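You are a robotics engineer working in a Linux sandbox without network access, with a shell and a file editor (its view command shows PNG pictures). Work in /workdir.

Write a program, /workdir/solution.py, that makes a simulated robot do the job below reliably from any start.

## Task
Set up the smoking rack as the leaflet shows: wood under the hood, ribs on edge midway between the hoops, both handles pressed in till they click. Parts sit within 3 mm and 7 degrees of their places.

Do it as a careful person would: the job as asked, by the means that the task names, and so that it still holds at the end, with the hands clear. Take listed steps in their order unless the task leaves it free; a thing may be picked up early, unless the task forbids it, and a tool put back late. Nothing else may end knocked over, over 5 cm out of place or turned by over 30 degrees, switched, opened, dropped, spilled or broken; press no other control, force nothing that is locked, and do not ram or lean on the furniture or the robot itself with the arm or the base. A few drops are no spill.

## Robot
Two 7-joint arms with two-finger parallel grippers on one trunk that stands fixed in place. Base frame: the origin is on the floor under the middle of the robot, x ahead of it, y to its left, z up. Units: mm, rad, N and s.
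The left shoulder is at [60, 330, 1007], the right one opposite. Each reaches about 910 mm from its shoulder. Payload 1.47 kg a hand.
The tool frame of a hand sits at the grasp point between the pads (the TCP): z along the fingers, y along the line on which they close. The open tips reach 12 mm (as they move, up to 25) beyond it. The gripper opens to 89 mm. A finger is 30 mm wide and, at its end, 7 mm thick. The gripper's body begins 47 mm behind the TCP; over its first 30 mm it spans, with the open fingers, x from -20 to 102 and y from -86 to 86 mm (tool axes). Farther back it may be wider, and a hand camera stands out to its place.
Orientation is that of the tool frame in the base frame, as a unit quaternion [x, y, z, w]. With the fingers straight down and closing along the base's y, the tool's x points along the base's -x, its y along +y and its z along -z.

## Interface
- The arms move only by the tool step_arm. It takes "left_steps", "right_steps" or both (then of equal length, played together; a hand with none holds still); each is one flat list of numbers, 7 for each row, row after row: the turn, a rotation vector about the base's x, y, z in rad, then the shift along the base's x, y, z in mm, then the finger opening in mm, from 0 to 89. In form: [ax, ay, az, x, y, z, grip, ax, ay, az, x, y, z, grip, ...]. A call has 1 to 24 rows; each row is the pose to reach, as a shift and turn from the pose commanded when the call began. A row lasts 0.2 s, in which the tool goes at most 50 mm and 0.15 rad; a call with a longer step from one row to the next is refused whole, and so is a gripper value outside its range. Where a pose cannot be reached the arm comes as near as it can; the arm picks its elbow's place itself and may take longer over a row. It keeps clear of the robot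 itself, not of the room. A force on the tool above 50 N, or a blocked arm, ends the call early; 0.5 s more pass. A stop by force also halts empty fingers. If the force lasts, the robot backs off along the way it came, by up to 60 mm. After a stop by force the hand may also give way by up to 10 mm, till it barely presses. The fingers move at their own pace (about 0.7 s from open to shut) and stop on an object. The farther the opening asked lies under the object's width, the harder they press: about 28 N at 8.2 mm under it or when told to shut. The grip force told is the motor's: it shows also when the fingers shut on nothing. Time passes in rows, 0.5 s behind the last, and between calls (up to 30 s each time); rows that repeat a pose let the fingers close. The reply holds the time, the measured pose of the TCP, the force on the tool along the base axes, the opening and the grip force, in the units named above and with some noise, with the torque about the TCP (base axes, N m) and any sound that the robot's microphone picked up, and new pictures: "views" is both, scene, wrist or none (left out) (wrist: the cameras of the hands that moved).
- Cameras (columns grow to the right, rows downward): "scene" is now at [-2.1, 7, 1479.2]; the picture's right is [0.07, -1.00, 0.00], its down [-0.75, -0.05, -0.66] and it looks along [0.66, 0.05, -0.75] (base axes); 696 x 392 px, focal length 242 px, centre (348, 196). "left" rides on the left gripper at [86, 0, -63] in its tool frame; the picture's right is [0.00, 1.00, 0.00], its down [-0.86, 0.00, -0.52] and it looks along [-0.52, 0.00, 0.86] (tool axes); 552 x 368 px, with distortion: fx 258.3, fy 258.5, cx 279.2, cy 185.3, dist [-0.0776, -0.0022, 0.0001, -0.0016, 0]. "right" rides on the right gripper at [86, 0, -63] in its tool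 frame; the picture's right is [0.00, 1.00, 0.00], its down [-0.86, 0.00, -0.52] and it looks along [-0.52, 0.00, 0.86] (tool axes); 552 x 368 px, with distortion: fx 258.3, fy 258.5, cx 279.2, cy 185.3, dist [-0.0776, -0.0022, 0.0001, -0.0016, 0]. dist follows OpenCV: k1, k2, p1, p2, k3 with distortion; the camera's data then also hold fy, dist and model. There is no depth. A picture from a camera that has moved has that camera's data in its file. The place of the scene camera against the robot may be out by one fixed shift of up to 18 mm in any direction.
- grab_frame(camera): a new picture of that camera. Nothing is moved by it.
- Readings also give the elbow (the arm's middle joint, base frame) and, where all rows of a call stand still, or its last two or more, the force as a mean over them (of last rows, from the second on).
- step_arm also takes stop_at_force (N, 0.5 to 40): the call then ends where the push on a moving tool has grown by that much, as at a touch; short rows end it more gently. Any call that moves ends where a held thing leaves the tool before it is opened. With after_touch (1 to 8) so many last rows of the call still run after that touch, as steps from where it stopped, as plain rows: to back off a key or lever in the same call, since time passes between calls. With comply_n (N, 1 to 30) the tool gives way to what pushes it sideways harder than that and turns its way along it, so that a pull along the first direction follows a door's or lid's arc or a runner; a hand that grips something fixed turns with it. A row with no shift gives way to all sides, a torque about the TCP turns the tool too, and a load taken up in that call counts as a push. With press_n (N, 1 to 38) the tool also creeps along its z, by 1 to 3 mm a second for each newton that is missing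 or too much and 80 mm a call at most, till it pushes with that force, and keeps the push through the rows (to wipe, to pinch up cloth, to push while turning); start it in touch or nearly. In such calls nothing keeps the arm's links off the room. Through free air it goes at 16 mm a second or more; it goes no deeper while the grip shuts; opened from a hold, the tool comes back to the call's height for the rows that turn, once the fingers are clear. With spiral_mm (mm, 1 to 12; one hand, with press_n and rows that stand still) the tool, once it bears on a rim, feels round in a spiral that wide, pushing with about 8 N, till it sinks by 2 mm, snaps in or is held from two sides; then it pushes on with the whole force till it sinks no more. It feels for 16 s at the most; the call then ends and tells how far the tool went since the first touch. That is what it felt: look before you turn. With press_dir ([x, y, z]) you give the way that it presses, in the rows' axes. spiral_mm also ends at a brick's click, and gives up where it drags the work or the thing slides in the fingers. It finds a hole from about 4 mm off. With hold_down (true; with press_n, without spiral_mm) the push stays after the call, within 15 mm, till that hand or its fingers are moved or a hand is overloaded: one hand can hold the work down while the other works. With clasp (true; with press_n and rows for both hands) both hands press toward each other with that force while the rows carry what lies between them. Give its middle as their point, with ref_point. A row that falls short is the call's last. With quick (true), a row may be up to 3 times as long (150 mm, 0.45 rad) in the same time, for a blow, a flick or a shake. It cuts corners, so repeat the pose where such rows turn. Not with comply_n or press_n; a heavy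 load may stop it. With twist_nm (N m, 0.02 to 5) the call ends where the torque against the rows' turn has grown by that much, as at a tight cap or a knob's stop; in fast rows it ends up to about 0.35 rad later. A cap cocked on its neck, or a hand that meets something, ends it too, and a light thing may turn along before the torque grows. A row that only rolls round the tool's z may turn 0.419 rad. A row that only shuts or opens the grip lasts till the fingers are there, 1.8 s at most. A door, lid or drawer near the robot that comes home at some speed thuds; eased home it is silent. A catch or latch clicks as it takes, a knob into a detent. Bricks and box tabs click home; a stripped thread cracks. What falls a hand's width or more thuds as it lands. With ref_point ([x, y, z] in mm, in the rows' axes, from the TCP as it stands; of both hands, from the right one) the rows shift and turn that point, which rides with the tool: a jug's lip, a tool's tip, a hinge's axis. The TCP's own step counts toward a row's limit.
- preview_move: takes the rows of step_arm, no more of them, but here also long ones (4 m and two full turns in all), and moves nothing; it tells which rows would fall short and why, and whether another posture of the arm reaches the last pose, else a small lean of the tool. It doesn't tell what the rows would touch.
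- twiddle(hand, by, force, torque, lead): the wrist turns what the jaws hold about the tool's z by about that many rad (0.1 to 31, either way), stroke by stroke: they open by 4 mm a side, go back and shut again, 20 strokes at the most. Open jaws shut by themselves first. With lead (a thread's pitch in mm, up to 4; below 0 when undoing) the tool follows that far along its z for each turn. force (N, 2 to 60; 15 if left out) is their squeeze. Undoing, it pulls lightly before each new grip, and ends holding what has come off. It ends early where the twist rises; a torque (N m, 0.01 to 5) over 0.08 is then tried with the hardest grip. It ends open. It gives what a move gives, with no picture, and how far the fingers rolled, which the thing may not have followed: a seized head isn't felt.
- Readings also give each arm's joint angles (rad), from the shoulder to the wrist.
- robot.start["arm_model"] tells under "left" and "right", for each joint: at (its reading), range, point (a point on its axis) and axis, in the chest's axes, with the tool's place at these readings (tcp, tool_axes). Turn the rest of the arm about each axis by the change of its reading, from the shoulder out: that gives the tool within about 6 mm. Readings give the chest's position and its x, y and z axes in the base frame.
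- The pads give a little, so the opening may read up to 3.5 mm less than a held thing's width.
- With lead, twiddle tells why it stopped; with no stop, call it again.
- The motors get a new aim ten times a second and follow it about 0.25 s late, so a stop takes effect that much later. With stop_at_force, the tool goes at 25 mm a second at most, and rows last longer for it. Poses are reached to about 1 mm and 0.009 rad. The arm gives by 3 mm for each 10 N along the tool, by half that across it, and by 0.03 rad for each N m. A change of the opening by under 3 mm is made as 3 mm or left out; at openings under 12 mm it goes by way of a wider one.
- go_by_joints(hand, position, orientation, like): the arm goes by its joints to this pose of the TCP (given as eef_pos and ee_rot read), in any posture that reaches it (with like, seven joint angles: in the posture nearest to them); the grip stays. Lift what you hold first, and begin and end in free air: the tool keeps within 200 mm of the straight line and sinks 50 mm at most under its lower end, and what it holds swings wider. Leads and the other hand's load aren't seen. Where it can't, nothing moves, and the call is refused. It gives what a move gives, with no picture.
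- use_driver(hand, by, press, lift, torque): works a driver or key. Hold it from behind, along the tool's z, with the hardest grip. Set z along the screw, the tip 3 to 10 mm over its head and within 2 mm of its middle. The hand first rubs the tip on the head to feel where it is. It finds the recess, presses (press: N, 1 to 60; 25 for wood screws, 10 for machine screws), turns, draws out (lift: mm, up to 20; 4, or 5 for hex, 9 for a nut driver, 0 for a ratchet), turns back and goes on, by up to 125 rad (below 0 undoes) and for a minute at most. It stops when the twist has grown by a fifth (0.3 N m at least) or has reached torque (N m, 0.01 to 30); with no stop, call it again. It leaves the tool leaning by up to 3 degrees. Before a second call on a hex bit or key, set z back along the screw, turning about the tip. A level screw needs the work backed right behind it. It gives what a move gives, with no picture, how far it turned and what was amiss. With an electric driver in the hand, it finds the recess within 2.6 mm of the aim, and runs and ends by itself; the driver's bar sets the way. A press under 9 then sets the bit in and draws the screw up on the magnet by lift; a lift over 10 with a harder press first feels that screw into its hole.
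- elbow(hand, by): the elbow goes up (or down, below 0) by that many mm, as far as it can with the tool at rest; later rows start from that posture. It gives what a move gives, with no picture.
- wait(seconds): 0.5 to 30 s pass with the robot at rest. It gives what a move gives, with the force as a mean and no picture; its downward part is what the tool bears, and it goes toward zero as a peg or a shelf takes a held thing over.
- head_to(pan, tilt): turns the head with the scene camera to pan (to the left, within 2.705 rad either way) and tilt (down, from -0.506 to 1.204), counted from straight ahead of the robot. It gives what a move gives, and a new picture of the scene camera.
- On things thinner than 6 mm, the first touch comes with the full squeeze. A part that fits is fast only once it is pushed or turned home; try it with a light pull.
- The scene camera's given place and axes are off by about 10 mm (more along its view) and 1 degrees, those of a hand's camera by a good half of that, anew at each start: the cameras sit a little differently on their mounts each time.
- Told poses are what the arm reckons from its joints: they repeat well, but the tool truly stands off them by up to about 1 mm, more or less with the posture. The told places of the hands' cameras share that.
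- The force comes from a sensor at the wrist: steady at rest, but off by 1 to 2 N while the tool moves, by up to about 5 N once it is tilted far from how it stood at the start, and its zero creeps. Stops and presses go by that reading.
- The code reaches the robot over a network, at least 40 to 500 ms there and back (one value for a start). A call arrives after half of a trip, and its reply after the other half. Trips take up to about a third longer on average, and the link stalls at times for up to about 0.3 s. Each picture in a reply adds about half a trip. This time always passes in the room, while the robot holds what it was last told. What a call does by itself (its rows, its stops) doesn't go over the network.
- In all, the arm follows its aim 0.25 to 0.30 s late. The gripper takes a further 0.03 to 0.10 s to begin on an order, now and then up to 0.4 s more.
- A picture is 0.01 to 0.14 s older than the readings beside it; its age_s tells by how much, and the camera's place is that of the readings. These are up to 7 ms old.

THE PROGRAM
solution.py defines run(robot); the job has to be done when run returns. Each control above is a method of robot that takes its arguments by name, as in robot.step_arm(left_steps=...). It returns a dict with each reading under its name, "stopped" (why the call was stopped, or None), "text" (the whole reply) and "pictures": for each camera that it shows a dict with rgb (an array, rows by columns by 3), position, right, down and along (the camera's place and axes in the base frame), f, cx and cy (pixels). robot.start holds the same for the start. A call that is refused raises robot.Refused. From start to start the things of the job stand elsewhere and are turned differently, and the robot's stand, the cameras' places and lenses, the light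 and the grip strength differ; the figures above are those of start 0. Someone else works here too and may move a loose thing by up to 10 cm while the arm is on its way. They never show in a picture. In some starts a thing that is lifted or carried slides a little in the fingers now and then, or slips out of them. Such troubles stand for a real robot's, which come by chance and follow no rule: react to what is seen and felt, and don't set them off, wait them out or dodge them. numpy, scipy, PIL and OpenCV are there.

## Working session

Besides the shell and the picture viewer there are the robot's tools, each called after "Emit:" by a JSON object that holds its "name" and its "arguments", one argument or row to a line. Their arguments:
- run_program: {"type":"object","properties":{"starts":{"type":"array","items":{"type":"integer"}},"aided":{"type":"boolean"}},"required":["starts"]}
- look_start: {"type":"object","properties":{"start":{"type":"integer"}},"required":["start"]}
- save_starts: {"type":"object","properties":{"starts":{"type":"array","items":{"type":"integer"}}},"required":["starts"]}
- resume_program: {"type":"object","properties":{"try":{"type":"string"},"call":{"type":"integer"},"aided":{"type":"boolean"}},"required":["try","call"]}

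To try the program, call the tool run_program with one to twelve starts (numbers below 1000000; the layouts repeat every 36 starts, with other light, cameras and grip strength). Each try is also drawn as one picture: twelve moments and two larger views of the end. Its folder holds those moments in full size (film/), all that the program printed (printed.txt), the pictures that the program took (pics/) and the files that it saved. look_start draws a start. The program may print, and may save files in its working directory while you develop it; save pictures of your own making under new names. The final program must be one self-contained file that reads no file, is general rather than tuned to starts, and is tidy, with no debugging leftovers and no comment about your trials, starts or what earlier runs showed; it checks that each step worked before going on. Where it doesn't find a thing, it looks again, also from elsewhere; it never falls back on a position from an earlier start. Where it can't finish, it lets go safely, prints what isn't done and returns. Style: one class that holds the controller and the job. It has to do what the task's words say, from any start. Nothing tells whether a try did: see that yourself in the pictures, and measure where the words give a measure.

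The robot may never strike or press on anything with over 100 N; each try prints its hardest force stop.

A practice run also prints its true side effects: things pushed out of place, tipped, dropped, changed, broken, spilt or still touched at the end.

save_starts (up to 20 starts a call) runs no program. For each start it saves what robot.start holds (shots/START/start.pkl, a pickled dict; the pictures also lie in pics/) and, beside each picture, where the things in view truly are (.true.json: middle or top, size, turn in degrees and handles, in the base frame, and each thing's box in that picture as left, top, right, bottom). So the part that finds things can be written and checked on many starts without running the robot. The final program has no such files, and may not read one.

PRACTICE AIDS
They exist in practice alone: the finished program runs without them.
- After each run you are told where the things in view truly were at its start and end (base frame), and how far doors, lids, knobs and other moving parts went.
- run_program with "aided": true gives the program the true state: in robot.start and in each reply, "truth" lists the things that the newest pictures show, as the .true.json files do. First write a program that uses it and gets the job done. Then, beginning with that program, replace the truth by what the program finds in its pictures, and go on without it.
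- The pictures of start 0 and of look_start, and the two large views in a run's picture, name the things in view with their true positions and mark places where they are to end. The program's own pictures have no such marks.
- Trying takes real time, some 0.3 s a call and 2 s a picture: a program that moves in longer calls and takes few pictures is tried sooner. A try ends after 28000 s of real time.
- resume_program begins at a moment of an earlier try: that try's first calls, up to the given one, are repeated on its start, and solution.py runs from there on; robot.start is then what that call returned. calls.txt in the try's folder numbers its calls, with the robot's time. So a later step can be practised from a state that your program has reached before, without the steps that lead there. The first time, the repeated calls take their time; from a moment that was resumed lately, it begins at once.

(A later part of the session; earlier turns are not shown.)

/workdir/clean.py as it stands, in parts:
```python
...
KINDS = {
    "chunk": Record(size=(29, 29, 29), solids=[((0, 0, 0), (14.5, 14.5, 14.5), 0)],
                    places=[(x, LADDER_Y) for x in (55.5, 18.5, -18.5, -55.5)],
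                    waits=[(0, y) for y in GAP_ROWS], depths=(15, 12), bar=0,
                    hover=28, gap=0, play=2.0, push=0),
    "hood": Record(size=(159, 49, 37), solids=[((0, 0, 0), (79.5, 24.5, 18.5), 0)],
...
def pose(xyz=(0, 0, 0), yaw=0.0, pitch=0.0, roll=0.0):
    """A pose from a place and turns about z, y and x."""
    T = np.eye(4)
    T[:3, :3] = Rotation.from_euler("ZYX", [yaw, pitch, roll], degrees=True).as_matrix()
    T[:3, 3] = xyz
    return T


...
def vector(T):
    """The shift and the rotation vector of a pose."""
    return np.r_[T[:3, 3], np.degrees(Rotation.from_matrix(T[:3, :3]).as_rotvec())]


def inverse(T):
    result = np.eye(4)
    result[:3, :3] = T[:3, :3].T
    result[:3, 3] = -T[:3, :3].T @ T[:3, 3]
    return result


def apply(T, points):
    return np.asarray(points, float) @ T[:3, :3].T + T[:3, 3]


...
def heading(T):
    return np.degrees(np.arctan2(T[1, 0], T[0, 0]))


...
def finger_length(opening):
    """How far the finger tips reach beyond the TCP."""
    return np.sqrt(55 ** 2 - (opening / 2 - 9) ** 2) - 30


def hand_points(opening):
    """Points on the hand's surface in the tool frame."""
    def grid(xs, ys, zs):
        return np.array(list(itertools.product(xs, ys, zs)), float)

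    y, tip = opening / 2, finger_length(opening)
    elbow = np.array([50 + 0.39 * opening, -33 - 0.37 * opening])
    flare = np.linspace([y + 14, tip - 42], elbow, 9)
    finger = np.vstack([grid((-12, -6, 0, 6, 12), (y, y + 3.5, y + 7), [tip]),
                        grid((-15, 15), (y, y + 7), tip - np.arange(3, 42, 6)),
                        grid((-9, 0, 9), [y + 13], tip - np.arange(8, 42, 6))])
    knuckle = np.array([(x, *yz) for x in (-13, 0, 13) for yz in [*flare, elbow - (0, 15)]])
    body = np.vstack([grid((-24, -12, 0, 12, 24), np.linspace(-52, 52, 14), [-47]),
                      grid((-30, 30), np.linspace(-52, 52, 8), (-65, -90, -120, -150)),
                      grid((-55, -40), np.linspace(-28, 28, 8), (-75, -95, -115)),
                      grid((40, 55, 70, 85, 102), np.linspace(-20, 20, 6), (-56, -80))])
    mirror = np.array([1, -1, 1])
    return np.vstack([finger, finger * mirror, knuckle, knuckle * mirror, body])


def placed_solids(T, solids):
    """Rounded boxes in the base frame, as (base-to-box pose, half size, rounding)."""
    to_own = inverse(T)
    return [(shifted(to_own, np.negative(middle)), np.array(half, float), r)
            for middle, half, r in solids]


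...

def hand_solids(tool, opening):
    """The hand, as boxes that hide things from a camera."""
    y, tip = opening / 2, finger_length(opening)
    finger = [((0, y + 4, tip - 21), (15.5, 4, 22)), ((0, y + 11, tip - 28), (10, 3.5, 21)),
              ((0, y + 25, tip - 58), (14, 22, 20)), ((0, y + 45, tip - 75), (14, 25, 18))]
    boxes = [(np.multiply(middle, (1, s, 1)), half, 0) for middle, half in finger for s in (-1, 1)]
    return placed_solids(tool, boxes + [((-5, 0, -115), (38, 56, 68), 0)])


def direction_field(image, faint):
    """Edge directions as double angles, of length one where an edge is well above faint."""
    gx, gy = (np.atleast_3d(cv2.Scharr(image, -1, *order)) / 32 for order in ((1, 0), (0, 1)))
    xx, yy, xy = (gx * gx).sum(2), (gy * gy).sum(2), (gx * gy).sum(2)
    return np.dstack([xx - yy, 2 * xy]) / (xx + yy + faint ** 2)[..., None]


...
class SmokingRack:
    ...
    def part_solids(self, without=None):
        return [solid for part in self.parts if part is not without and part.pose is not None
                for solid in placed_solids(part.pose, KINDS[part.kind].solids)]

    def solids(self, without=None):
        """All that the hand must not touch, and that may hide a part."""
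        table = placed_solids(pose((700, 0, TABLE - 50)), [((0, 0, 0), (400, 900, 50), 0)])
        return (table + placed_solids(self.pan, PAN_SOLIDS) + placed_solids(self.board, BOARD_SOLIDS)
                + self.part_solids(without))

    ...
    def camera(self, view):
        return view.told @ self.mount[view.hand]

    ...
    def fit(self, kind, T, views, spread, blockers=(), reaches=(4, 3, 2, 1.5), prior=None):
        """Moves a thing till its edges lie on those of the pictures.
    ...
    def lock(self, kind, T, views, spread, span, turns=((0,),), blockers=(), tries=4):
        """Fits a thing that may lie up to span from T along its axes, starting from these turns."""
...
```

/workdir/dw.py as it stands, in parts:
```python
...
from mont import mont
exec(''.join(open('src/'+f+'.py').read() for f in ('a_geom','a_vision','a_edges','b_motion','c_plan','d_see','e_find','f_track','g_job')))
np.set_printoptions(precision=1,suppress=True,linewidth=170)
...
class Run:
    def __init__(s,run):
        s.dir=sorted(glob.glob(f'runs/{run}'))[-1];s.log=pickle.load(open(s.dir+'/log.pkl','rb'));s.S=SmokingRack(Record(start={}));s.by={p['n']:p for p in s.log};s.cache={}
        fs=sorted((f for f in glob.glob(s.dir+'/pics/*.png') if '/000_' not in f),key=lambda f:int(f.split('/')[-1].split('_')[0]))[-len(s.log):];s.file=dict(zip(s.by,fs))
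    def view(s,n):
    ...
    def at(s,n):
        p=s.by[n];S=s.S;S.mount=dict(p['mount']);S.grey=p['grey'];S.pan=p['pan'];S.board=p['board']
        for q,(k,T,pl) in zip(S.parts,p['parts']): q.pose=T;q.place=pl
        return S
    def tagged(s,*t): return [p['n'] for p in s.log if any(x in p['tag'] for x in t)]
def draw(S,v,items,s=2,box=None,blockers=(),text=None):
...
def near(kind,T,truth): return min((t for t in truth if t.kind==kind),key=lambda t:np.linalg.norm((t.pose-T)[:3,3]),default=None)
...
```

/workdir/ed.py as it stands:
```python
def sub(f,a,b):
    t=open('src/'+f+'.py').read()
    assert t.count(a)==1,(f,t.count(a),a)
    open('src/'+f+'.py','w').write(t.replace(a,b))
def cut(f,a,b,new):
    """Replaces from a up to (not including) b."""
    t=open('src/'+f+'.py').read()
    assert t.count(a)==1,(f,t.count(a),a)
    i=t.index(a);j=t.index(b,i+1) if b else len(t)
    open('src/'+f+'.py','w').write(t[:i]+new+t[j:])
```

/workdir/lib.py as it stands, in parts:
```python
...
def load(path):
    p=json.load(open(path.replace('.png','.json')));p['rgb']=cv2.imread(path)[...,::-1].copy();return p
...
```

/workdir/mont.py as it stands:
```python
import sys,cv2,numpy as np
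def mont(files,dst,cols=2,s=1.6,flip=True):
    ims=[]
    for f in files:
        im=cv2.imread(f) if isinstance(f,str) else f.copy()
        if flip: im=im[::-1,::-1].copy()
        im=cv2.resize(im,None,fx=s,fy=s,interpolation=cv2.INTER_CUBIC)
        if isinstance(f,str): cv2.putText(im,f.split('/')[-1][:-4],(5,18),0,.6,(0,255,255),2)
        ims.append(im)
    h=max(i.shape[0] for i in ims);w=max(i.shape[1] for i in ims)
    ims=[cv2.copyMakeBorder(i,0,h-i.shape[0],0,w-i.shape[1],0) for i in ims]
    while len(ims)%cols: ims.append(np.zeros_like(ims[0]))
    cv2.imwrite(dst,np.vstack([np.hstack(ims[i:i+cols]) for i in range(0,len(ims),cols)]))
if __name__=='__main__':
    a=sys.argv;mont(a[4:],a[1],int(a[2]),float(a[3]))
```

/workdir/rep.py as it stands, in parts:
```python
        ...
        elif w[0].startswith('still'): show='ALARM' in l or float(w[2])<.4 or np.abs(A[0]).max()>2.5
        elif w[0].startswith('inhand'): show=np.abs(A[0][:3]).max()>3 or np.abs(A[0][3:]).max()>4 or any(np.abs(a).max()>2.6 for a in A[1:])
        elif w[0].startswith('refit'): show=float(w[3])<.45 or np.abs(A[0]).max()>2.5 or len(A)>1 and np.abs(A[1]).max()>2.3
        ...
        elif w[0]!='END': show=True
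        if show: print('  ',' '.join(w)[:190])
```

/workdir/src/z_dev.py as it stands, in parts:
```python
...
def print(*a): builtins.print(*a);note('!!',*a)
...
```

Emit:
{"name": "run_program", "arguments": {
  "starts": [102,107,76,77,79,80],
  "aided": true
}}

```text
start 102: the program ran to its end; ended at 1651 s after 889 calls; force stops 0; side effects: none; picture: runs/020_start102/film.png
truly, at the start (base frame, mm): smoking pan middle [737.0, -98.0, 749.0], turned -86.0 degrees; hickory chunk middle [661.0, -359.0, 764.0], turned -139.0 degrees; hickory chunk middle [579.0, -385.0, 760.0], turned -122.0 degrees; hickory chunk middle [869.0, -362.0, 754.0], turned -68.0 degrees; hickory chunk middle [878.0, -446.0, 754.0], turned -108.0 degrees; smoke hood middle [606.0, 208.0, 768.0], turned 1.0 degrees; wire hoop middle [728.0, 106.0, 775.0], turned -89.0 degrees; wire hoop middle [728.0, 142.0, 775.0], turned -89.0 degrees; wire hoop middle [727.0, 178.0, 775.0], turned -89.0 degrees; wire hoop middle [726.0, 214.0, 775.0], turned -89.0 degrees; wire hoop middle [726.0, 250.0, 775.0], turned -89.0 degrees; rib portion middle [754.0, -316.0, 779.0], turned -84.0 degrees; rib portion middle [759.0, -378.0, 779.0], turned -86.0 degrees; rib portion middle [764.0, -440.0, 779.0], turned -88.0 degrees; rib portion middle [701.0, -514.0, 779.0], turned -87.0 degrees; carrying handle middle [725.0, 292.0, 794.0], turned -89.0 degrees
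truly, at the end (base frame, mm): smoking pan middle [735.0, -98.0, 749.0], turned -87.0 degrees; smoke hood middle [729.0, 4.0, 763.0], turned 93.0 degrees; wire hoop middle [741.0, -212.0, 770.0], turned -87.0 degrees; wire hoop middle [739.0, -168.0, 770.0], turned -86.0 degrees; wire hoop middle [736.0, -124.0, 770.0], turned -87.0 degrees; wire hoop middle [734.0, -80.0, 770.0], turned -87.0 degrees; wire hoop middle [732.0, -36.0, 770.0], turned -87.0 degrees; rib portion middle [740.0, -191.0, 774.0], turned -87.0 degrees; rib portion middle [737.0, -146.0, 774.0], turned -87.0 degrees; rib portion middle [758.0, -57.0, 774.0], turned -87.0 degrees; rib portion middle [736.0, -101.0, 774.0], turned -87.0 degrees; carrying handle middle [792.0, 20.0, 775.0], turned -117.0 degrees; carrying handle middle [725.0, 336.0, 794.0], turned -89.0 degrees; rib board middle [721.0, -412.0, 745.0], turned -86.0 degrees; hoop board middle [681.0, 219.0, 752.0], turned -89.0 degrees
chunk: it isn't in its place; looking again
hoop: it isn't in its place; looking again
hoop: it slipped out; looking again
hoop: it has been moved; looking again
handle: the arm was stopped on its way; looking again
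Stopped, as a handle isn't to be found. Not done: handles.

start 107: the program ran to its end; ended at 637 s after 357 calls; force stops 0; side effects: none; picture: runs/020_start107/film.png
truly, at the start (base frame, mm): smoking pan middle [702.0, -140.0, 749.0], turned -96.0 degrees; hickory chunk middle [541.0, -226.0, 754.0], turned -95.0 degrees; hickory chunk middle [655.0, -376.0, 764.0], turned -153.0 degrees; hickory chunk middle [514.0, -590.0, 759.0], turned 109.0 degrees; hickory chunk middle [805.0, -507.0, 754.0], turned 81.0 degrees; smoke hood middle [605.0, 167.0, 768.0], turned -1.0 degrees; wire hoop middle [724.0, 61.0, 775.0], turned -91.0 degrees; wire hoop middle [724.0, 97.0, 775.0], turned -91.0 degrees; wire hoop middle [725.0, 133.0, 775.0], turned -91.0 degrees; wire hoop middle [725.0, 169.0, 775.0], turned -91.0 degrees; wire hoop middle [726.0, 205.0, 775.0], turned -91.0 degrees; rib portion middle [537.0, -334.0, 779.0], turned -147.0 degrees; rib portion middle [692.0, -426.0, 779.0], turned -92.0 degrees; rib portion middle [690.0, -487.0, 779.0], turned -94.0 degrees; rib portion middle [689.0, -549.0, 779.0], turned -96.0 degrees; carrying handle middle [727.0, 247.0, 794.0], turned -91.0 degrees
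truly, at the end (base frame, mm): smoking pan middle [702.0, -140.0, 749.0], turned -96.0 degrees; smoke hood middle [712.0, -37.0, 763.0], turned -96.0 degrees; wire hoop middle [690.0, -253.0, 770.0], turned -96.0 degrees; wire hoop middle [743.0, 105.0, 753.0], turned -150.0 degrees; wire hoop middle [725.0, 133.0, 775.0], turned -91.0 degrees; wire hoop middle [725.0, 169.0, 775.0], turned -91.0 degrees; wire hoop middle [726.0, 205.0, 775.0], turned -91.0 degrees; rib portion middle [537.0, -334.0, 779.0], turned -147.0 degrees; rib portion middle [692.0, -426.0, 779.0], turned -92.0 degrees; rib portion middle [690.0, -487.0, 779.0], turned -94.0 degrees; rib portion middle [689.0, -549.0, 779.0], turned -96.0 degrees; carrying handle middle [727.0, 247.0, 794.0], turned -91.0 degrees; carrying handle middle [727.0, 291.0, 794.0], turned -91.0 degrees; rib board middle [651.0, -455.0, 745.0], turned -92.0 degrees; hoop board middle [680.0, 175.0, 752.0], turned -91.0 degrees
hoop: the arm was stopped on its way; looking again
Stopped, as a hoop isn't to be found. Not done: handles, hoops, ribs.

start 76: the program ran to its end; ended at 1093 s after 617 calls; force stops 0; side effects: none; picture: runs/020_start76/film.png
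truly, at the start (base frame, mm): smoking pan middle [725.0, -8.0, 749.0], turned -89.0 degrees; hickory chunk middle [577.0, -128.0, 754.0], turned 176.0 degrees; hickory chunk middle [583.0, -47.0, 754.0], turned -68.0 degrees; hickory chunk middle [555.0, -320.0, 754.0], turned 86.0 degrees; hickory chunk middle [594.0, -464.0, 760.0], turned -150.0 degrees; smoke hood middle [636.0, 296.0, 768.0], turned 0.0 degrees; wire hoop middle [756.0, 192.0, 775.0], turned -90.0 degrees; wire hoop middle [756.0, 228.0, 775.0], turned -90.0 degrees; wire hoop middle [756.0, 264.0, 775.0], turned -90.0 degrees; wire hoop middle [757.0, 300.0, 775.0], turned -90.0 degrees; wire hoop middle [757.0, 336.0, 775.0], turned -90.0 degrees; rib portion middle [767.0, -220.0, 779.0], turned 98.0 degrees; rib portion middle [749.0, -285.0, 779.0], turned -88.0 degrees; rib portion middle [751.0, -347.0, 779.0], turned -90.0 degrees; rib portion middle [753.0, -409.0, 779.0], turned -92.0 degrees; carrying handle middle [757.0, 378.0, 794.0], turned -90.0 degrees
truly, at the end (base frame, mm): smoking pan middle [725.0, -8.0, 749.0], turned -89.0 degrees; smoke hood middle [724.0, 96.0, 763.0], turned -89.0 degrees; wire hoop middle [725.0, 10.0, 770.0], turned -89.0 degrees; wire hoop middle [726.0, -122.0, 770.0], turned -89.0 degrees; wire hoop middle [726.0, -78.0, 770.0], turned -89.0 degrees; wire hoop middle [725.0, -34.0, 770.0], turned -89.0 degrees; wire hoop middle [725.0, 55.0, 770.0], turned -89.0 degrees; rib portion middle [728.0, -101.0, 774.0], turned 91.0 degrees; rib portion middle [728.0, -55.0, 774.0], turned -90.0 degrees; rib portion middle [725.0, 32.0, 774.0], turned -89.0 degrees; rib portion middle [725.0, -11.0, 774.0], turned -89.0 degrees; carrying handle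 middle [757.0, 378.0, 794.0], turned -90.0 degrees; carrying handle middle [757.0, 422.0, 794.0], turned -90.0 degrees; rib board middle [710.0, -317.0, 745.0], turned -88.0 degrees; hoop board middle [711.0, 306.0, 752.0], turned -90.0 degrees
chunk: it isn't where it was seen; looking again
chunk: it isn't where it was seen; looking again
chunk: it isn't where it was seen; looking again
rib: it isn't in its place; looking again
Stopped, as no hand can get at a rib. Not done: handles, ribs.

start 77: the program ran to its end; ended at 790 s after 489 calls; force stops 0; side effects: none; picture: runs/020_start77/film.png
truly, at the start (base frame, mm): smoking pan middle [683.0, -33.0, 749.0], turned -85.0 degrees; hickory chunk middle [542.0, -187.0, 754.0], turned -81.0 degrees; hickory chunk middle [562.0, -93.0, 754.0], turned -94.0 degrees; hickory chunk middle [544.0, -373.0, 759.0], turned -95.0 degrees; hickory chunk middle [808.0, -220.0, 759.0], turned 90.0 degrees; smoke hood middle [548.0, 246.0, 768.0], turned -176.0 degrees; wire hoop middle [685.0, 163.0, 775.0], turned -85.0 degrees; wire hoop middle [682.0, 199.0, 775.0], turned -85.0 degrees; wire hoop middle [679.0, 234.0, 775.0], turned -85.0 degrees; wire hoop middle [676.0, 270.0, 775.0], turned -85.0 degrees; wire hoop middle [673.0, 306.0, 775.0], turned -85.0 degrees; rib portion middle [715.0, -259.0, 779.0], turned -83.0 degrees; rib portion middle [720.0, -321.0, 779.0], turned -85.0 degrees; rib portion middle [667.0, -430.0, 779.0], turned -119.0 degrees; rib portion middle [784.0, -448.0, 779.0], turned -48.0 degrees; carrying handle middle [669.0, 348.0, 794.0], turned -85.0 degrees
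truly, at the end (base frame, mm): smoking pan middle [683.0, -33.0, 749.0], turned -85.0 degrees; smoke hood middle [674.0, 71.0, 763.0], turned -85.0 degrees; wire hoop middle [693.0, -146.0, 770.0], turned -85.0 degrees; wire hoop middle [685.0, -58.0, 770.0], turned -85.0 degrees; wire hoop middle [682.0, -14.0, 770.0], turned -85.0 degrees; wire hoop middle [689.0, -102.0, 770.0], turned -85.0 degrees; wire hoop middle [717.0, 23.0, 748.0], turned 98.0 degrees; rib portion middle [715.0, -259.0, 779.0], turned -83.0 degrees; rib portion middle [720.0, -321.0, 779.0], turned -85.0 degrees; rib portion middle [667.0, -430.0, 779.0], turned -119.0 degrees; rib portion middle [784.0, -448.0, 779.0], turned -48.0 degrees; carrying handle middle [669.0, 348.0, 794.0], turned -85.0 degrees; carrying handle middle [666.0, 392.0, 794.0], turned -85.0 degrees; rib board middle [683.0, -355.0, 745.0], turned -85.0 degrees; hoop board middle [630.0, 272.0, 752.0], turned -85.0 degrees
hoop: the arm was stopped on its way; looking again
Stopped, as a hoop isn't to be found. Not done: handles, hoops, ribs.

start 79: the program ran to its end; ended at 1020 s after 664 calls; force stops 0; side effects: none; picture: runs/020_start79/film.png
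truly, at the start (base frame, mm): smoking pan middle [704.0, 43.0, 749.0], turned -85.0 degrees; hickory chunk middle [553.0, -243.0, 759.0], turned -72.0 degrees; hickory chunk middle [570.0, -123.0, 754.0], turned -162.0 degrees; hickory chunk middle [625.0, -315.0, 764.0], turned -78.0 degrees; hickory chunk middle [572.0, -417.0, 759.0], turned -142.0 degrees; smoke hood middle [568.0, 334.0, 768.0], turned 3.0 degrees; wire hoop middle [695.0, 237.0, 775.0], turned -87.0 degrees; wire hoop middle [693.0, 273.0, 775.0], turned -87.0 degrees; wire hoop middle [690.0, 309.0, 775.0], turned -87.0 degrees; wire hoop middle [688.0, 345.0, 775.0], turned -87.0 degrees; wire hoop middle [686.0, 381.0, 775.0], turned -87.0 degrees; rib portion middle [728.0, -181.0, 779.0], turned -83.0 degrees; rib portion middle [734.0, -243.0, 779.0], turned -85.0 degrees; rib portion middle [785.0, -305.0, 779.0], turned 79.0 degrees; rib portion middle [745.0, -366.0, 779.0], turned -89.0 degrees; carrying handle middle [684.0, 423.0, 794.0], turned -87.0 degrees
truly, at the end (base frame, mm): smoking pan middle [704.0, 43.0, 749.0], turned -85.0 degrees; smoke hood middle [696.0, 147.0, 763.0], turned 95.0 degrees; wire hoop middle [714.0, -70.0, 770.0], turned -85.0 degrees; wire hoop middle [707.0, 17.0, 770.0], turned -86.0 degrees; wire hoop middle [703.0, 61.0, 770.0], turned -86.0 degrees; wire hoop middle [710.0, -27.0, 770.0], turned -85.0 degrees; wire hoop middle [700.0, 105.0, 770.0], turned -85.0 degrees; rib portion middle [710.0, -6.0, 774.0], turned -85.0 degrees; rib portion middle [705.0, 39.0, 774.0], turned -85.0 degrees; rib portion middle [715.0, -49.0, 774.0], turned 95.0 degrees; rib portion middle [700.0, 82.0, 774.0], turned -86.0 degrees; carrying handle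 middle [683.0, 426.0, 794.0], turned -87.0 degrees; carrying handle middle [681.0, 467.0, 794.0], turned -87.0 degrees; hoop board middle [642.0, 348.0, 752.0], turned -87.0 degrees; rib board middle [697.0, -277.0, 745.0], turned -85.0 degrees
chunk: it isn't where it was seen; looking again
chunk: it isn't in its place; looking again
hood: it isn't where it was seen; looking again
hood: it isn't where it was seen; looking again
rib: it isn't in its place; looking again
Stopped, as no hand can get at a rib. Not done: handles, ribs.

start 80: the program ran to its end; ended at 1044 s after 605 calls; force stops 1, the hardest at 50 N; side effects: none; picture: runs/020_start80/film.png
truly, at the start (base frame, mm): smoking pan middle [723.0, -19.0, 749.0], turned -98.0 degrees; hickory chunk middle [566.0, -162.0, 754.0], turned 13.0 degrees; hickory chunk middle [564.0, -86.0, 754.0], turned 141.0 degrees; hickory chunk middle [593.0, -469.0, 760.0], turned 112.0 degrees; hickory chunk middle [806.0, -293.0, 754.0], turned -75.0 degrees; smoke hood middle [621.0, 307.0, 768.0], turned -9.0 degrees; wire hoop middle [724.0, 186.0, 775.0], turned -99.0 degrees; wire hoop middle [729.0, 222.0, 775.0], turned -99.0 degrees; wire hoop middle [735.0, 257.0, 775.0], turned -99.0 degrees; wire hoop middle [740.0, 293.0, 775.0], turned -99.0 degrees; wire hoop middle [746.0, 329.0, 775.0], turned -99.0 degrees; rib portion middle [570.0, -225.0, 779.0], turned 110.0 degrees; rib portion middle [693.0, -298.0, 779.0], turned -96.0 degrees; rib portion middle [687.0, -360.0, 779.0], turned -98.0 degrees; rib portion middle [681.0, -422.0, 779.0], turned -100.0 degrees; carrying handle middle [752.0, 370.0, 794.0], turned -99.0 degrees
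truly, at the end (base frame, mm): smoking pan middle [723.0, -19.0, 749.0], turned -98.0 degrees; smoke hood middle [738.0, 85.0, 763.0], turned -98.0 degrees; wire hoop middle [725.0, -1.0, 770.0], turned -98.0 degrees; wire hoop middle [719.0, -44.0, 770.0], turned -98.0 degrees; wire hoop middle [713.0, -88.0, 770.0], turned -98.0 degrees; wire hoop middle [707.0, -132.0, 770.0], turned -98.0 degrees; wire hoop middle [731.0, 42.0, 770.0], turned -97.0 degrees; rib portion middle [713.0, -110.0, 774.0], turned 82.0 degrees; rib portion middle [728.0, 20.0, 774.0], turned -98.0 degrees; rib portion middle [722.0, -22.0, 774.0], turned -98.0 degrees; rib portion middle [721.0, -66.0, 774.0], turned -98.0 degrees; carrying handle middle [752.0, 370.0, 794.0], turned -99.0 degrees; carrying handle middle [759.0, 414.0, 794.0], turned -99.0 degrees; rib board middle [650.0, -325.0, 745.0], turned -96.0 degrees; hoop board middle [696.0, 306.0, 752.0], turned -99.0 degrees
chunk: it isn't where it was seen; looking again
chunk: it isn't where it was seen; looking again
rib: it isn't in its place; looking again
rib: it isn't in its place; looking again
Stopped, as no hand can get at a rib. Not done: handles, ribs.
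```

```bash
cd /workdir; cat > keep.sh <<'E'
cd /workdir; for d in runs/*; do n=$(basename $d); if [ -d $d/pics ] && [ ! -d data/$n ]; then mkdir -p data/$n; cp $d/pics/*.png data/$n/; fi; done; du -sh data
E
sh keep.sh; ls data; sed -i "s#glob.glob(s.dir+'/pics/\*.png')#glob.glob('data/'+s.dir[5:]+'/*.png')#" dw.py
python3 - <<'E'
t=open('/workdir/rep.py').read()
t=t.replace("show=np.abs(A[0][:3]).max()>3 or np.abs(A[0][3:]).max()>4 or any(np.abs(a).max()>2.6 for a in A[1:])","show=len(A)>3 and (np.abs(A[1][:2]).max()>2.6 or abs(A[1][2])>5 or np.abs(A[2]).max()>3.3);w=w[:w.index('rel')]")
t=t.replace("if show: print(","if show and len(out)<LIM: out.append(1);print(")
t=t.replace("def arr","import os;LIM=int(os.environ.get('LIM',30))\ndef arr")
open('/workdir/rep.py','w').write(t)
E
python3 rep.py 020 | cut -c1-165
```

```text
235M	data
020_start102
020_start107
020_start76
020_start77
020_start79
020_start80
== 020_start102 END t 1651.1 calls 889 pics 219
   claim[4] rib 30s ['[0.7 0.6 0.5] y0 t0/0', '[0.4 0.2 0.1] y0 t0/0', '[0.4 0.2 0.4] y1 t0/0', '[-24.7 0. -0.2] y1 t0/0']
   [51] SURPRISE bring.inspect.look rib [ 764. -440. 779.] tilt 0 by 25 target None
   inhand[76] chunk [-1.9 1. -4.4 -0.1 16.8 0. ] err [-1.1 -1.4 -5.8] y0 t10/7 nominal [-0.1 0. -1.2] y0 t7/7
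   locate[86] check chunk 0.76 1.6 0.98 [-0.5 0.3 -0.7] y1 t23/25 [-1.8 2. 3.8]
   !! chunk: it isn't in its place; looking again
   inhand[218] chunk [-0.6 0.2 -4.4 -0. -2. 0.2] err [-1.3 0.5 -6.1] y-0 t2/90 nominal [-0.7 0.3 -1.7] y-0 t0/90
   locate[329] check hoop 0.34 1.7 1.00 [-0.3 -1.3 0.2] y1 t2/4 [-0.6 -0.4 -0.4] BAD
   !! hoop: it isn't in its place; looking again
   claim[335] hoop 0s ['[1.3 0.7 0.1] y-1 t2/4']
   locate[339] bring hoop 0.42 1.7 1.00 [-0.9 -1.4 -0. ] y1 t2/4
   still[346] hoop 0.63 [-0.4 3.3 0.1 -0.6 0. 0.1]
   still[348] hoop 0.56 [-0.3 3.4 0.1 -0.2 -0. -1. ]
   inhand[405] hoop [ 0. -1. -7.7 1.3 -0.6 -0.1] err [-0.9 -0.2 -9.4] y-1 t1/2 nominal [-0.8 0.8 -1.6] y-1 t0/2
   locate[463] check hoop 0.37 1.7 1.00 [-0.8 -2.3 1.5] y1 t2/3
   locate[509] check hoop 0.51 1.8 1.00 [-1.6 -0.8 3.6] y-0 t2/2
   [569] shift pick None stopped in row 6 (left hand): the held thing left the tool; the commanded pose is now the measured one
   !! hoop: it slipped out; looking again
   claim[575] hoop 0s ['[-0.2 -3.3 4.7] y-1 t1/5']
   locate[580] bring hoop 0.32 1.7 1.00 [ 0. -2.1 0.3] y-0 t6/5 BAD
   claim[580] hoop 0s [None]
   !! hoop: it has been moved; looking again
   claim[589] hoop 0s ['[ 0.2 -2.7 0.5] y-1 t5/5']
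   locate[594] bring hoop 0.39 1.6 1.00 [-0.2 -1. -3.2] y-0 t5/5
   locate[634] bring rib 0.35 2.0 0.46 [-25.1 0. 0.4] y0 t0/0
   inhand[652] rib [-1.3 -0.5 -1.4 0.1 1.8 0.1] err [-26.4 0.2 -0.2] y-0 t2/0 nominal [-25.1 0.7 1.1] y-0 t0/0
   [661] SURPRISE check.inspect.look rib [758. -57. 774.] tilt 0 by 25 target rib
   locate[661] check rib 0.42 1.7 0.57 [-25.2 0.2 0. ] y-0 t0/0 [ 0.1 0.1 -0.2]
   [812] move travel None stopped in row 2 (right hand): the held thing left the tool; the commanded pose is now the measured one
   !! handle: the arm was stopped on its way; looking again
   claim[818] handle 0s [None]
== 020_start107 END t 636.5 calls 357 pics 101
   [281] move travel None stopped in row 3 (right hand): the held thing left the tool; the commanded pose is now the measured one
   !! hoop: the arm was stopped on its way; looking again
   claim[286] hoop 0s [None]
   claim[290] hoop 0s [None]
   claim[302] hoop 0s [None]
   claim[313] hoop 0s [None]
   claim[324] hoop 0s [None]
   claim[335] hoop 0s [None]
   claim[346] hoop 0s [None]
   !! Stopped, as a hoop isn't to be found. Not done: handles, hoops, ribs.
== 020_start76 END t 1092.7 calls 617 pics 140
   claim[4] hoop 0s ['[-2.2 -0.6 -0.1] y-0 t0/0', '[-2. -0.2 -0.1] y-0 t1/0', '[-1.6 -1.5 3.7] y-1 t0/0', '[-2.1 -1.4 2. ] y-1 t6/0', '[-0.1 -0.8 1.5] y0 t1/0']
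   survey [-1.8 0. 0. ] y-0 t0/0 [array([ 0.8, 1.4, -0.3, 0.2, -0.3, 0.1]), array([ 1.7, -4. , 0.1, 0.1, -0.5, -0.8])]
   still[61] chunk 0.28 [-0.3 -0.9 -0.1 0. 0. -0.3] ALARM
   !! chunk: it isn't where it was seen; looking again
   still[76] chunk 0.30 [-0.6 -0.4 -0. 0. 0. -0. ] ALARM
   !! chunk: it isn't where it was seen; looking again
   still[121] chunk 0.27 [-0.6 -0.5 -0.1 0. 0. -0.6] ALARM
   !! chunk: it isn't where it was seen; looking again
   still[134] chunk 0.33 [-1.3 -0.2 -0.1 0. 0. -0.7]
   still[138] chunk 0.37 [-1.4 -0.1 -0.1 0. 0.1 -0.2]
   inhand[144] chunk [-3. 0.4 -0.9 -0. -0.7 -0. ] err [-3.4 -0.2 -2.4] y-0 t1/0 nominal [-0.4 -0.6 -1.6] y-0 t0/0
   inhand[176] chunk [-1.5 0.5 -3.5 -0.1 -3. -0. ] err [ 1.6 -0.2 -5.1] y-0 t3/90 nominal [ 0.1 0.3 -1.6] y-0 t0/90
   inhand[300] hoop [-0.4 -0.1 -7. -0.6 2.4 0.1] err [-1.9 0.1 -7.5] y-0 t4/1 nominal [-1.4 0.1 -0.5] y-0 t2/1
   inhand[336] hoop [-2.5 -0.3 -4.7 -1.3 1.6 -0.2] err [-2.2 -1.2 0.2] y0 t2/3 nominal [ 0.3 -0.8 4.9] y1 t0/3
   inhand[344] hoop [ -1.8 -0.4 -13.5 -0.1 2. 0.5] err [-1.2 0.9 -9. ] y0 t2/0 nominal [0.1 0.8 4.6] y-0 t3/0
   locate[357] bring hoop 0.47 1.7 1.00 [-2.7 -0.4 -0.1] y-1 t2/0
   inhand[436] hoop [-1. -0.1 0.4 -0.7 1. -0. ] err [-2.7 0.2 -0.6] y-0 t1/0 nominal [-1.7 0.3 -1. ] y-0 t2/0
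   locate[579] check rib 0.58 1.6 0.71 [-0. 0.3 -0.1] y0 t0/0 [2.4 0.5 0. ]
   !! rib: it isn't in its place; looking again
   !! Stopped, as no hand can get at a rib. Not done: handles, ribs.
== 020_start77 END t 789.5 calls 489 pics 131
   locate[76] check chunk 0.82 1.2 0.97 [ 0.1 0.3 -1. ] y-1 t0/0 [ 1.9 -0.1 -1.3]
   inhand[336] hoop [-4.8 -1.2 -3.2 0.1 2.2 1.1] err [-3.9 -0.3 -6.3] y1 t1/1 nominal [ 0.7 0.8 -2.9] y-0 t3/1
   locate[391] bring hoop 0.57 1.6 1.00 [-0.9 0.2 -2.7] y-0 t1/0
   [414] move travel None stopped in row 4 (left hand): the held thing left the tool; the commanded pose is now the measured one
   !! hoop: the arm was stopped on its way; looking again
   claim[419] hoop 0s [None]
   claim[423] hoop 0s [None]
   claim[434] hoop 0s [None]
   claim[445] hoop 0s [None]
   claim[456] hoop 0s [None]
   claim[467] hoop 0s [None]
   claim[478] hoop 0s [None]
   !! Stopped, as a hoop isn't to be found. Not done: handles, hoops, ribs.
== 020_start79 END t 1020.3 calls 664 pics 149
   survey [-0.7 -1.7 0.4] y-1 t0/0 [array([-0.5, -4.5, 2.7, 0.6, 0.1, 0.1]), array([-2.9, -6.3, -6.1, 0. , 0.1, -0.3])]
   still[58] chunk 0.32 [ 0.2 0.3 -0.1 0. 0. 0.3]
   still[60] chunk 0.34 [-0. 0.4 -0.1 0. 0.1 -0.2]
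   locate[80] bring chunk 0.81 2.0 0.96 [-2.6 -0.7 -0.6] y1 t19/21
   [151] SURPRISE bring.pick.pick chunk [ 547. -357. 754.] tilt 0 by 66 target chunk
   still[151] chunk 0.02 [ 0.4 -0. -0. 0. 0. 0. ] ALARM
   !! chunk: it isn't where it was seen; looking again
   locate[156] bring chunk 0.01 2.0 0.02 - far BAD
   claim[156] chunk 0s ['[ 0.9 -0.6 -0.4] y-0 t0/0']
   inhand[172] chunk [-2. -0.7 -5.5 0.1 0.3 -0. ] err [ 0.4 -1.4 -6.8] y1 t0/0 nominal [-0.3 0.7 -1.3] y1 t0/0
   !! chunk: it isn't in its place; looking again
   still[238] hood 0.50 [13.4 -0. -0.1 -0. 0.1 -0.1] ALARM
   !! hood: it isn't where it was seen; looking again
   still[263] hood 0.50 [13.2 0.2 -0.3 0. 0.2 -0.1] ALARM
   !! hood: it isn't where it was seen; looking again
   inhand[329] hoop [ -5.6 0. -12.5 1.2 2.5 0. ] err [ -6.5 -0.9 -13.5] y0 t3/1 nominal [-0.8 -0.9 -1.1] y0 t0/1
   inhand[341] hoop [-2.4 -0. -7.3 1. 2.7 -0.1] err [ -0.8 0.2 -11. ] y-0 t2/4 nominal [ 1.1 0.3 -3.6] y-0 t4/4
   locate[348] check hoop 0.46 1.6 1.00 [-0.5 -1.5 -3.2] y0 t3/4 [ 0.2 1.3 -3. ]
   refit[439] check pan 0.67 1.3 [-0. -0.3 -0.3 -0. ] [-0.4 -2.4 -0.1] y-1 t0/0
   locate[657] check rib 0.62 1.7 0.72 [ 0.5 -0.4 0.6] y-0 t0/0 [2.8 0.2 0.3]
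   !! rib: it isn't in its place; looking again
   !! Stopped, as no hand can get at a rib. Not done: handles, ribs.
== 020_start80 END t 1044.0 calls 605 pics 138
   [67] shift pick None stopped in row 5 (left hand): the force on the tool passed its limit at 50 N (the readings are from after the stop); the commanded pose is no
   inhand[71] chunk [ 1.1 0. -15.5 -0. -6.2 0.1] err [-0.4 0.5 -1. ] y-1 t6/0 nominal [-0.3 -0.6 14.6] y-1 t0/0
   still[163] chunk 0.28 [-0.8 -0.4 -0. -0. 0. 0.2] ALARM
   !! chunk: it isn't where it was seen; looking again
   still[176] chunk 0.36 [-0.2 -0.9 -0.1 -0. 0.1 -3.6] ALARM
   !! chunk: it isn't where it was seen; looking again
   locate[297] check hoop 0.52 1.8 1.00 [-0.5 -0.9 2.5] y0 t3/2 [ 0.2 -1.2 2.1]
   inhand[555] rib [-2.4 -0.1 -2.9 -0.1 2.6 -0. ] err [-3.3 0.3 -4. ] y0 t3/0 nominal [-0.9 0.5 -1.2] y0 t0/0
   locate[563] check rib 0.61 1.6 0.74 [ 0. 0.7 -0. ] y-0 t0/0 [5. 1.1 0. ]
   !! rib: it isn't in its place; looking again
   locate[598] check rib 0.63 1.7 0.73 [ 0.9 -0.2 0.4] y-0 t0/0 [2.3 0.1 0.4]
   !! rib: it isn't in its place; looking again
   !! Stopped, as no hand can get at a rib. Not done: handles, ribs.
```

```bash
cd /workdir; cat > t14.py <<'E'
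from dw import *
ims=[]
for run,n in (('020_start102',405),('020_start76',300),('020_start76',344),('020_start77',336),('020_start79',329),('020_start79',341)):
    R=Run(run);S=R.at(n);v=R.view(n);i=[p['n'] for p in R.log].index(n);o=R.view(R.log[i-1]['n'])
    T=v.p['other']@inverse(v.p['move'][1]);v.fingers+=hand_solids(v.p['other'],v.p['oopen'])
    ims+=[draw(S,v,[(None,T)],3,110,text=run[4:]+' %d'%n)[::-1,::-1],draw(S,v,[('hoop',T)],3,110,S.solids())[::-1,::-1]]
mont(ims,'v/a.png',4,1,False)
E
python3 t14.py
```

```text
(no output)
```

View /workdir/v/a.png

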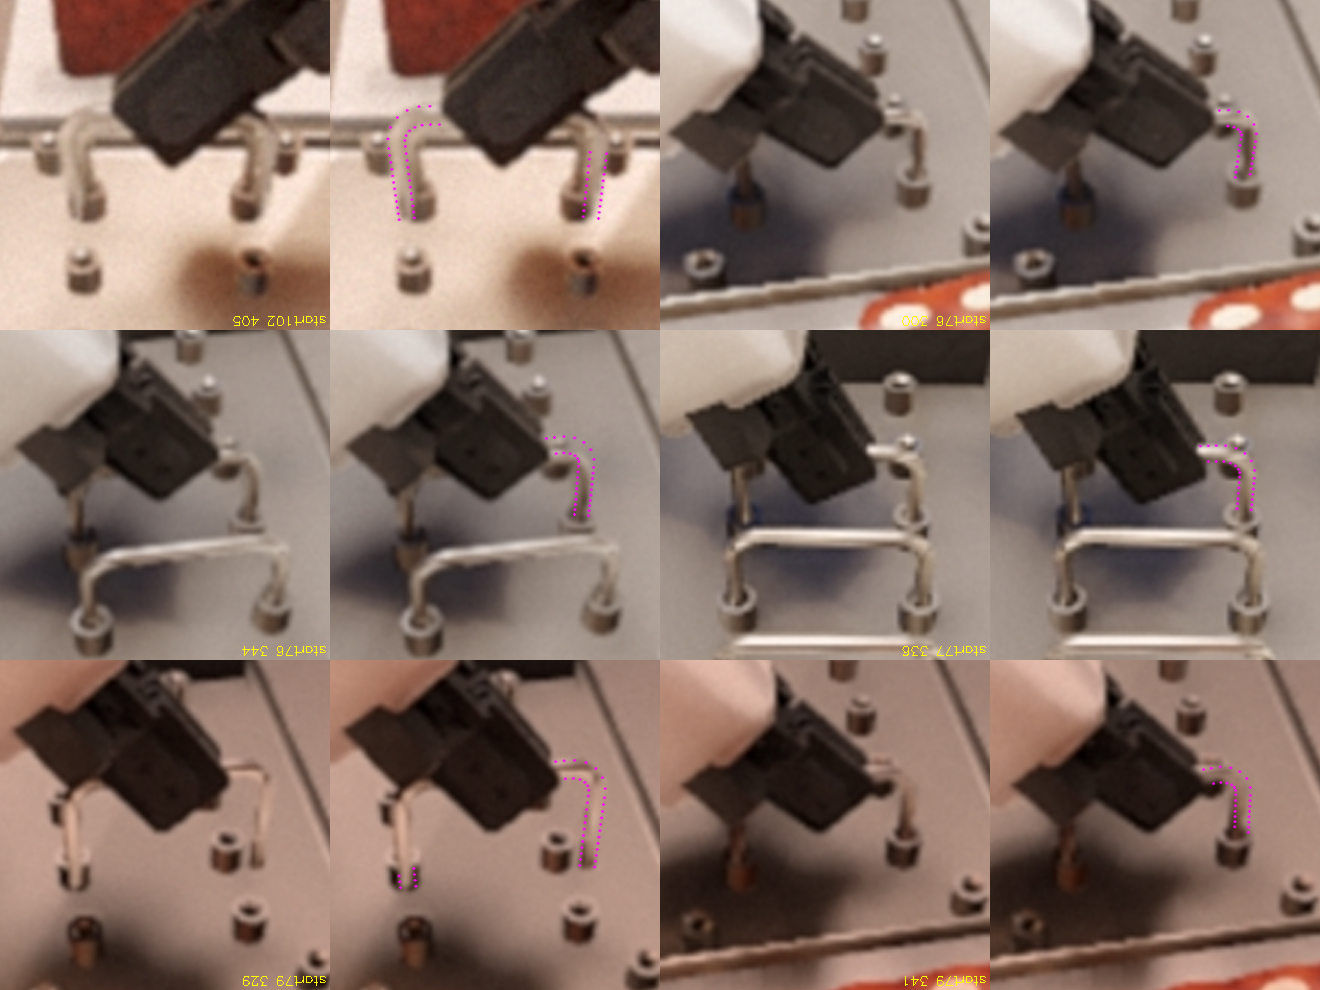

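```bash
cd /workdir; cat > e4.py <<'E'
from ed import *
cut('a_vision','def hand_solids(','def direction_field','''def hand_solids(tool, opening):
    """The hand, as boxes that hide things from a camera."""
    y, tip = opening / 2, finger_length(opening)
    finger = [((0, y + 4, tip - 21), (15.5, 4, 22)), ((0, y + 11, tip - 28), (10, 3.5, 21))]
    finger += [((0, out - 9, back - 9), (14, 10, 10)) for out, back in knuckle(opening)[::2]]
    boxes = [(np.multiply(middle, (1, s, 1)), half, 0) for middle, half in finger for s in (-1, 1)]
    return placed_solids(tool, boxes + [((0, 0, -115), (34, 54, 66), 0)])


''')
cut('a_geom','def hand_points(','    finger = np.vstack','''def knuckle(opening):
    """The outer line, as y and z in the tool frame, of the link that carries a finger."""
    return np.linspace((opening / 2 + 14, finger_length(opening) - 42),
                       (50 + 0.39 * opening, -33 - 0.37 * opening), 9)


def hand_points(opening):
    """Points on the hand's surface in the tool frame."""
    def grid(xs, ys, zs):
        return np.array(list(itertools.product(xs, ys, zs)), float)

    y, tip, flare = opening / 2, finger_length(opening), knuckle(opening)
''')
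sub('a_geom','knuckle = np.array([(x, *yz) for x in (-13, 0, 13) for yz in [*flare, elbow - (0, 15)]])','link = np.array([(x, *yz) for x in (-13, 0, 13) for yz in [*flare, flare[-1] - (0, 15)]])')
sub('a_geom','knuckle, knuckle * mirror','link, link * mirror')
E
python3 e4.py; cat > t15.py <<'E'
from dw import *
rng=np.random.default_rng(0);res=[];ims=[]
for run in sorted(glob.glob('data/'+sys.argv[1]+'*')):
    R=Run(run[5:])
    for n in R.tagged('side_view'):
        S=R.at(n);v=R.view(n);part=S.parts[v.p['move'][0]];kind=part.kind
        T=v.p['other']@inverse(v.p['move'][1]);v.fingers+=hand_solids(v.p['other'],v.p['oopen'])
        t=near(kind,T,v.truth)
        if t is None or np.linalg.norm((t.pose-T)[:3,3])>30: continue
        seen=S.lock('pan',S.pan,[v],(2,2,1,.03,.03,.3),(3,3,0),blockers=S.part_solids()+placed_solids(T,KINDS[kind].solids),tries=1)
        v.told=S.pan@inverse(seen.pose)@v.told
        low=T[2,3]-KINDS[kind].size[2]/2<752
        for slid in (0,1):
            P=T@inverse(pose((rng.uniform(-6,6),0,-rng.uniform(3,12)),0,rng.uniform(-5,5))) if slid else T
            kept=S.fit(kind,P,[v],(.7,.05,.7,.05,.5,.05),S.solids(),(2,1.5))
            free=S.lock(kind,P,[v],(4,.05,6,.05,3,.05),(10,0,15),[(0,p) for p in range(-8,9,4)],S.solids(),6)
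            e=lambda f:np.r_[apply(inverse(pose(t.pose[:3,3],heading(T))),f.pose[:3,3])[[0,2]],vector(inverse(T)@f.pose)[4]]
            res.append((kind=='hoop',low,slid,kept.score,free.score,*e(kept),*e(free)))
            if np.abs(e(free)*(1,.6,.6)).max()>3 or (not slid and free.score>kept.score+.08):
                print(run[9:],n,kind,'low'*bool(low),slid,'kept %.2f'%kept.score,e(kept),'free %.2f'%free.score,e(free),'seen %.2f'%free.seen)
                if not slid: ims.append(draw(S,v,[(kind,free.pose)],3,110,S.solids())[::-1,::-1])
a=np.array(res,float);np.set_printoptions(precision=2)
for h,l,s in itertools.product((1,0),(0,1),(0,1)):
    b=a[(a[:,0]==h)&(a[:,1]==l)&(a[:,2]==s)]
    if len(b): print(h,l,s,len(b),'gain',np.percentile(b[:,4]-b[:,3],(0,10,50,90,100)),'free',b[:,8:].mean(0),b[:,8:].std(0),'kept',b[:,5:8].mean(0),b[:,5:8].std(0))
if ims: mont(ims[:12],'v/a.png',4,1,False)
E
time python3 t15.py 020
```

```text
start102 321 hoop low 1 kept 0.24 [-4.6 10.1  5. ] free 0.49 [ 0.8 12.6  4. ] seen 0.53
start102 365 hoop low 1 kept 0.23 [ 4.5 10.2 -0.5] free 0.58 [0.3 6.7 0.2] seen 0.59
start102 405 hoop  0 kept 0.45 [-0.6 -2.1  0. ] free 0.48 [-0.7 -8.2  0.5] seen 0.76
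start102 405 hoop  1 kept 0.40 [1.1 5.3 4.8] free 0.48 [-0.5 -7.2  3.5] seen 0.74
start102 413 hoop low 1 kept 0.21 [ 3.7  8.1 -1.5] free 0.50 [-0.6 -6.  -1.7] seen 0.46
start102 534 hoop  0 kept 0.45 [-0.3  2.5  0. ] free 0.61 [-0.7 -5.3 -1.1] seen 0.76
start102 541 hoop low 0 kept 0.39 [ 0.3  2.2 -0. ] free 0.59 [-0.2 -7.1  0.1] seen 0.48
start102 541 hoop low 1 kept 0.21 [ 3.2 10.6  1.8] free 0.49 [-0.6 27.5  0.7] seen 0.54
start102 614 hoop  0 kept 0.56 [-0.2 -2.5 -0. ] free 0.64 [-0.3 -1.2  0.1] seen 0.54
start102 622 hoop low 0 kept 0.47 [-0.9 -2.7 -0. ] free 0.66 [-0.8 -0.4 -1.1] seen 0.27
start107 251 hoop low 0 kept 0.45 [-0.5 -0.8 -0. ] free 0.56 [-0.5 -4.2 -2. ] seen 0.44
start76 300 hoop low 0 kept 0.44 [-1.4 -0.6 -0. ] free 0.52 [-1.5 -2.   0.2] seen 0.32
start76 336 hoop  0 kept 0.31 [0.6 5.1 0.1] free 0.51 [-2.2  2.1 -0.7] seen 0.68
start76 344 hoop low 0 kept 0.30 [-0.3  4.4  0. ] free 0.46 [-1.6 -0.9  0.5] seen 0.38
start76 344 hoop low 1 kept 0.16 [ 3.2 13.4 -4.1] free 0.34 [-2.1  6.6 -2.1] seen 0.45
start76 390 hoop low 1 kept 0.30 [-2.   9.  -4.9] free 0.43 [-1.7  5.5 -4.2] seen 0.52
start77 248 hoop low 1 kept 0.40 [-5.9  9.7 -4.5] free 0.53 [-0.9 12.  -4.1] seen 0.60
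start79 337 hoop  0 kept 0.21 [ 2.  -2.5  0. ] free 0.56 [-1.1 -3.2  2.6] seen 0.51
start79 341 hoop low 0 kept 0.45 [-0.1 -4.1  0.1] free 0.60 [-0.9 -4.3  1.1] seen 0.33
start79 341 hoop low 1 kept 0.20 [ 2.2  3.6 -4.7] free 0.55 [-1.8 -5.3 -4. ] seen 0.32
start79 432 hoop low 0 kept 0.62 [-1.3 -2.   0.1] free 0.62 [-1.3 -7.1  0.1] seen 0.45
start79 523 hoop low 1 kept 0.32 [1.  9.9 4.7] free 0.67 [-1.3  1.2  5.3] seen 0.33
start80 413 hoop  0 kept 0.32 [-0.5 -2.9  0. ] free 0.64 [ 1.  -1.  -3.9] seen 0.76
start80 421 hoop low 0 kept 0.36 [-2.  -3.4  0.1] free 0.53 [-0.8  0.7 -0.6] seen 0.47
1 0 0 29 gain [0.   0.01 0.02 0.17 0.36] free [-0.6  -1.66 -0.25] [0.74 1.77 1.15] kept [-0.5  -0.86 -0.02] [0.77 1.51 0.09]
1 0 1 29 gain [0.05 0.16 0.29 0.43 0.52] free [-0.55 -1.24 -0.06] [0.75 1.61 1.71] kept [-0.9   7.24  0.16] [3.46 3.55 3.09]
1 1 0 28 gain [-0.    0.01  0.03  0.16  0.21] free [-0.82 -1.51  0.04] [0.69 2.2  1.05] kept [-0.75 -1.04  0.01] [0.69 1.62 0.05]
1 1 1 28 gain [0.09 0.12 0.25 0.35 0.44] free [-0.86  2.55  0.16] [0.79 6.42 2.66] kept [-1.78  6.93 -0.34] [4.12 2.94 3.3 ]
0 0 0 1 gain [0.01 0.01 0.01 0.01 0.01] free [-0.57  0.58  0.53] [0. 0. 0.] kept [-0.78  0.5   0.1 ] [0. 0. 0.]
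0 0 1 1 gain [0.46 0.46 0.46 0.46 0.46] free [-0.65  0.5   0.34] [0. 0. 0.] kept [ 2.91 11.11 -2.81] [0. 0. 0.]
0 1 0 1 gain [0.01 0.01 0.01 0.01 0.01] free [-0.16  0.66  0.33] [0. 0. 0.] kept [-0.22  0.64  0.23] [0. 0. 0.]
0 1 1 1 gain [0.43 0.43 0.43 0.43 0.43] free [-0.1   0.69  0.6 ] [0. 0. 0.] kept [ 3.22 11.    4.84] [0. 0. 0.]
real	0m7.279s
user	0m7.329s
sys	0m0.188s
```

```bash
cd /workdir; python3 - <<'E'
import pickle,numpy as np
s=pickle.load(open('shots/0/start.pkl','rb'))
print(np.array(s['arm_model']['left']['range']).round(2).tolist())
import glob
for r,n in (('020_start102',815),('020_start107',283),('020_start77',416),('019_start78',380)):
    L=pickle.load(open(f'runs/{r}/log.pkl','rb'));seen=set()
    for p in L:
        if p['n']>n:
            for t in p['truth'] or []:
                if t['tilt']>10 and 'chunk' not in t['name']:
                    k=str({a:b for a,b in t.items() if a not in('box','boxes','seen_by')})
                    if k not in seen and len(seen)<1: seen.add(k);print(r,p['n'],k)
E
cat > t14.py <<'E'
from dw import *
ims=[]
for run,n,c in (('020_start102',818,(792,20,775)),('020_start107',286,(743,105,753)),('020_start77',419,(717,23,748))):
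    R=Run(run);S=R.at(n);i=[p['n'] for p in R.log].index(n)
    for p in R.log[i:i+2]: ims.append(draw(S,R.view(p['n']),[(None,pose(c))],2.2,200,text=run[4:])[::-1,::-1])
mont(ims[::2]+ims[1::2],'v/a.png',3,1,False)
E
python3 t14.py
```

```text
[[-3.05, 3.05], [-2.02, 2.06], [-3.05, 3.05], [-0.05, 3.16], [-3.05, 3.05], [-1.66, 3.11], [-3.05, 3.05]]
020_start102 818 {'name': 'carrying handle', 'centre': [792.0, 20.0, 775.0], 'size': [16.0, 117.0, 88.0], 'yaw': -117.0, 'tilt': 58, 'foot_top_z': [734.0, 816.0]}
020_start107 286 {'name': 'wire hoop', 'centre': [743.0, 105.0, 753.0], 'size': [6.0, 77.0, 50.0], 'yaw': -150.0, 'tilt': 90, 'foot_top_z': [750.0, 756.0]}
020_start77 419 {'name': 'wire hoop', 'centre': [717.0, 23.0, 748.0], 'size': [6.0, 77.0, 50.0], 'yaw': 98.0, 'tilt': 90, 'foot_top_z': [745.0, 751.0]}
019_start78 381 {'name': 'wire hoop', 'centre': [615.0, 29.0, 752.0], 'size': [6.0, 77.0, 50.0], 'yaw': 97.0, 'tilt': 74, 'foot_top_z': [739.0, 764.0]}
```

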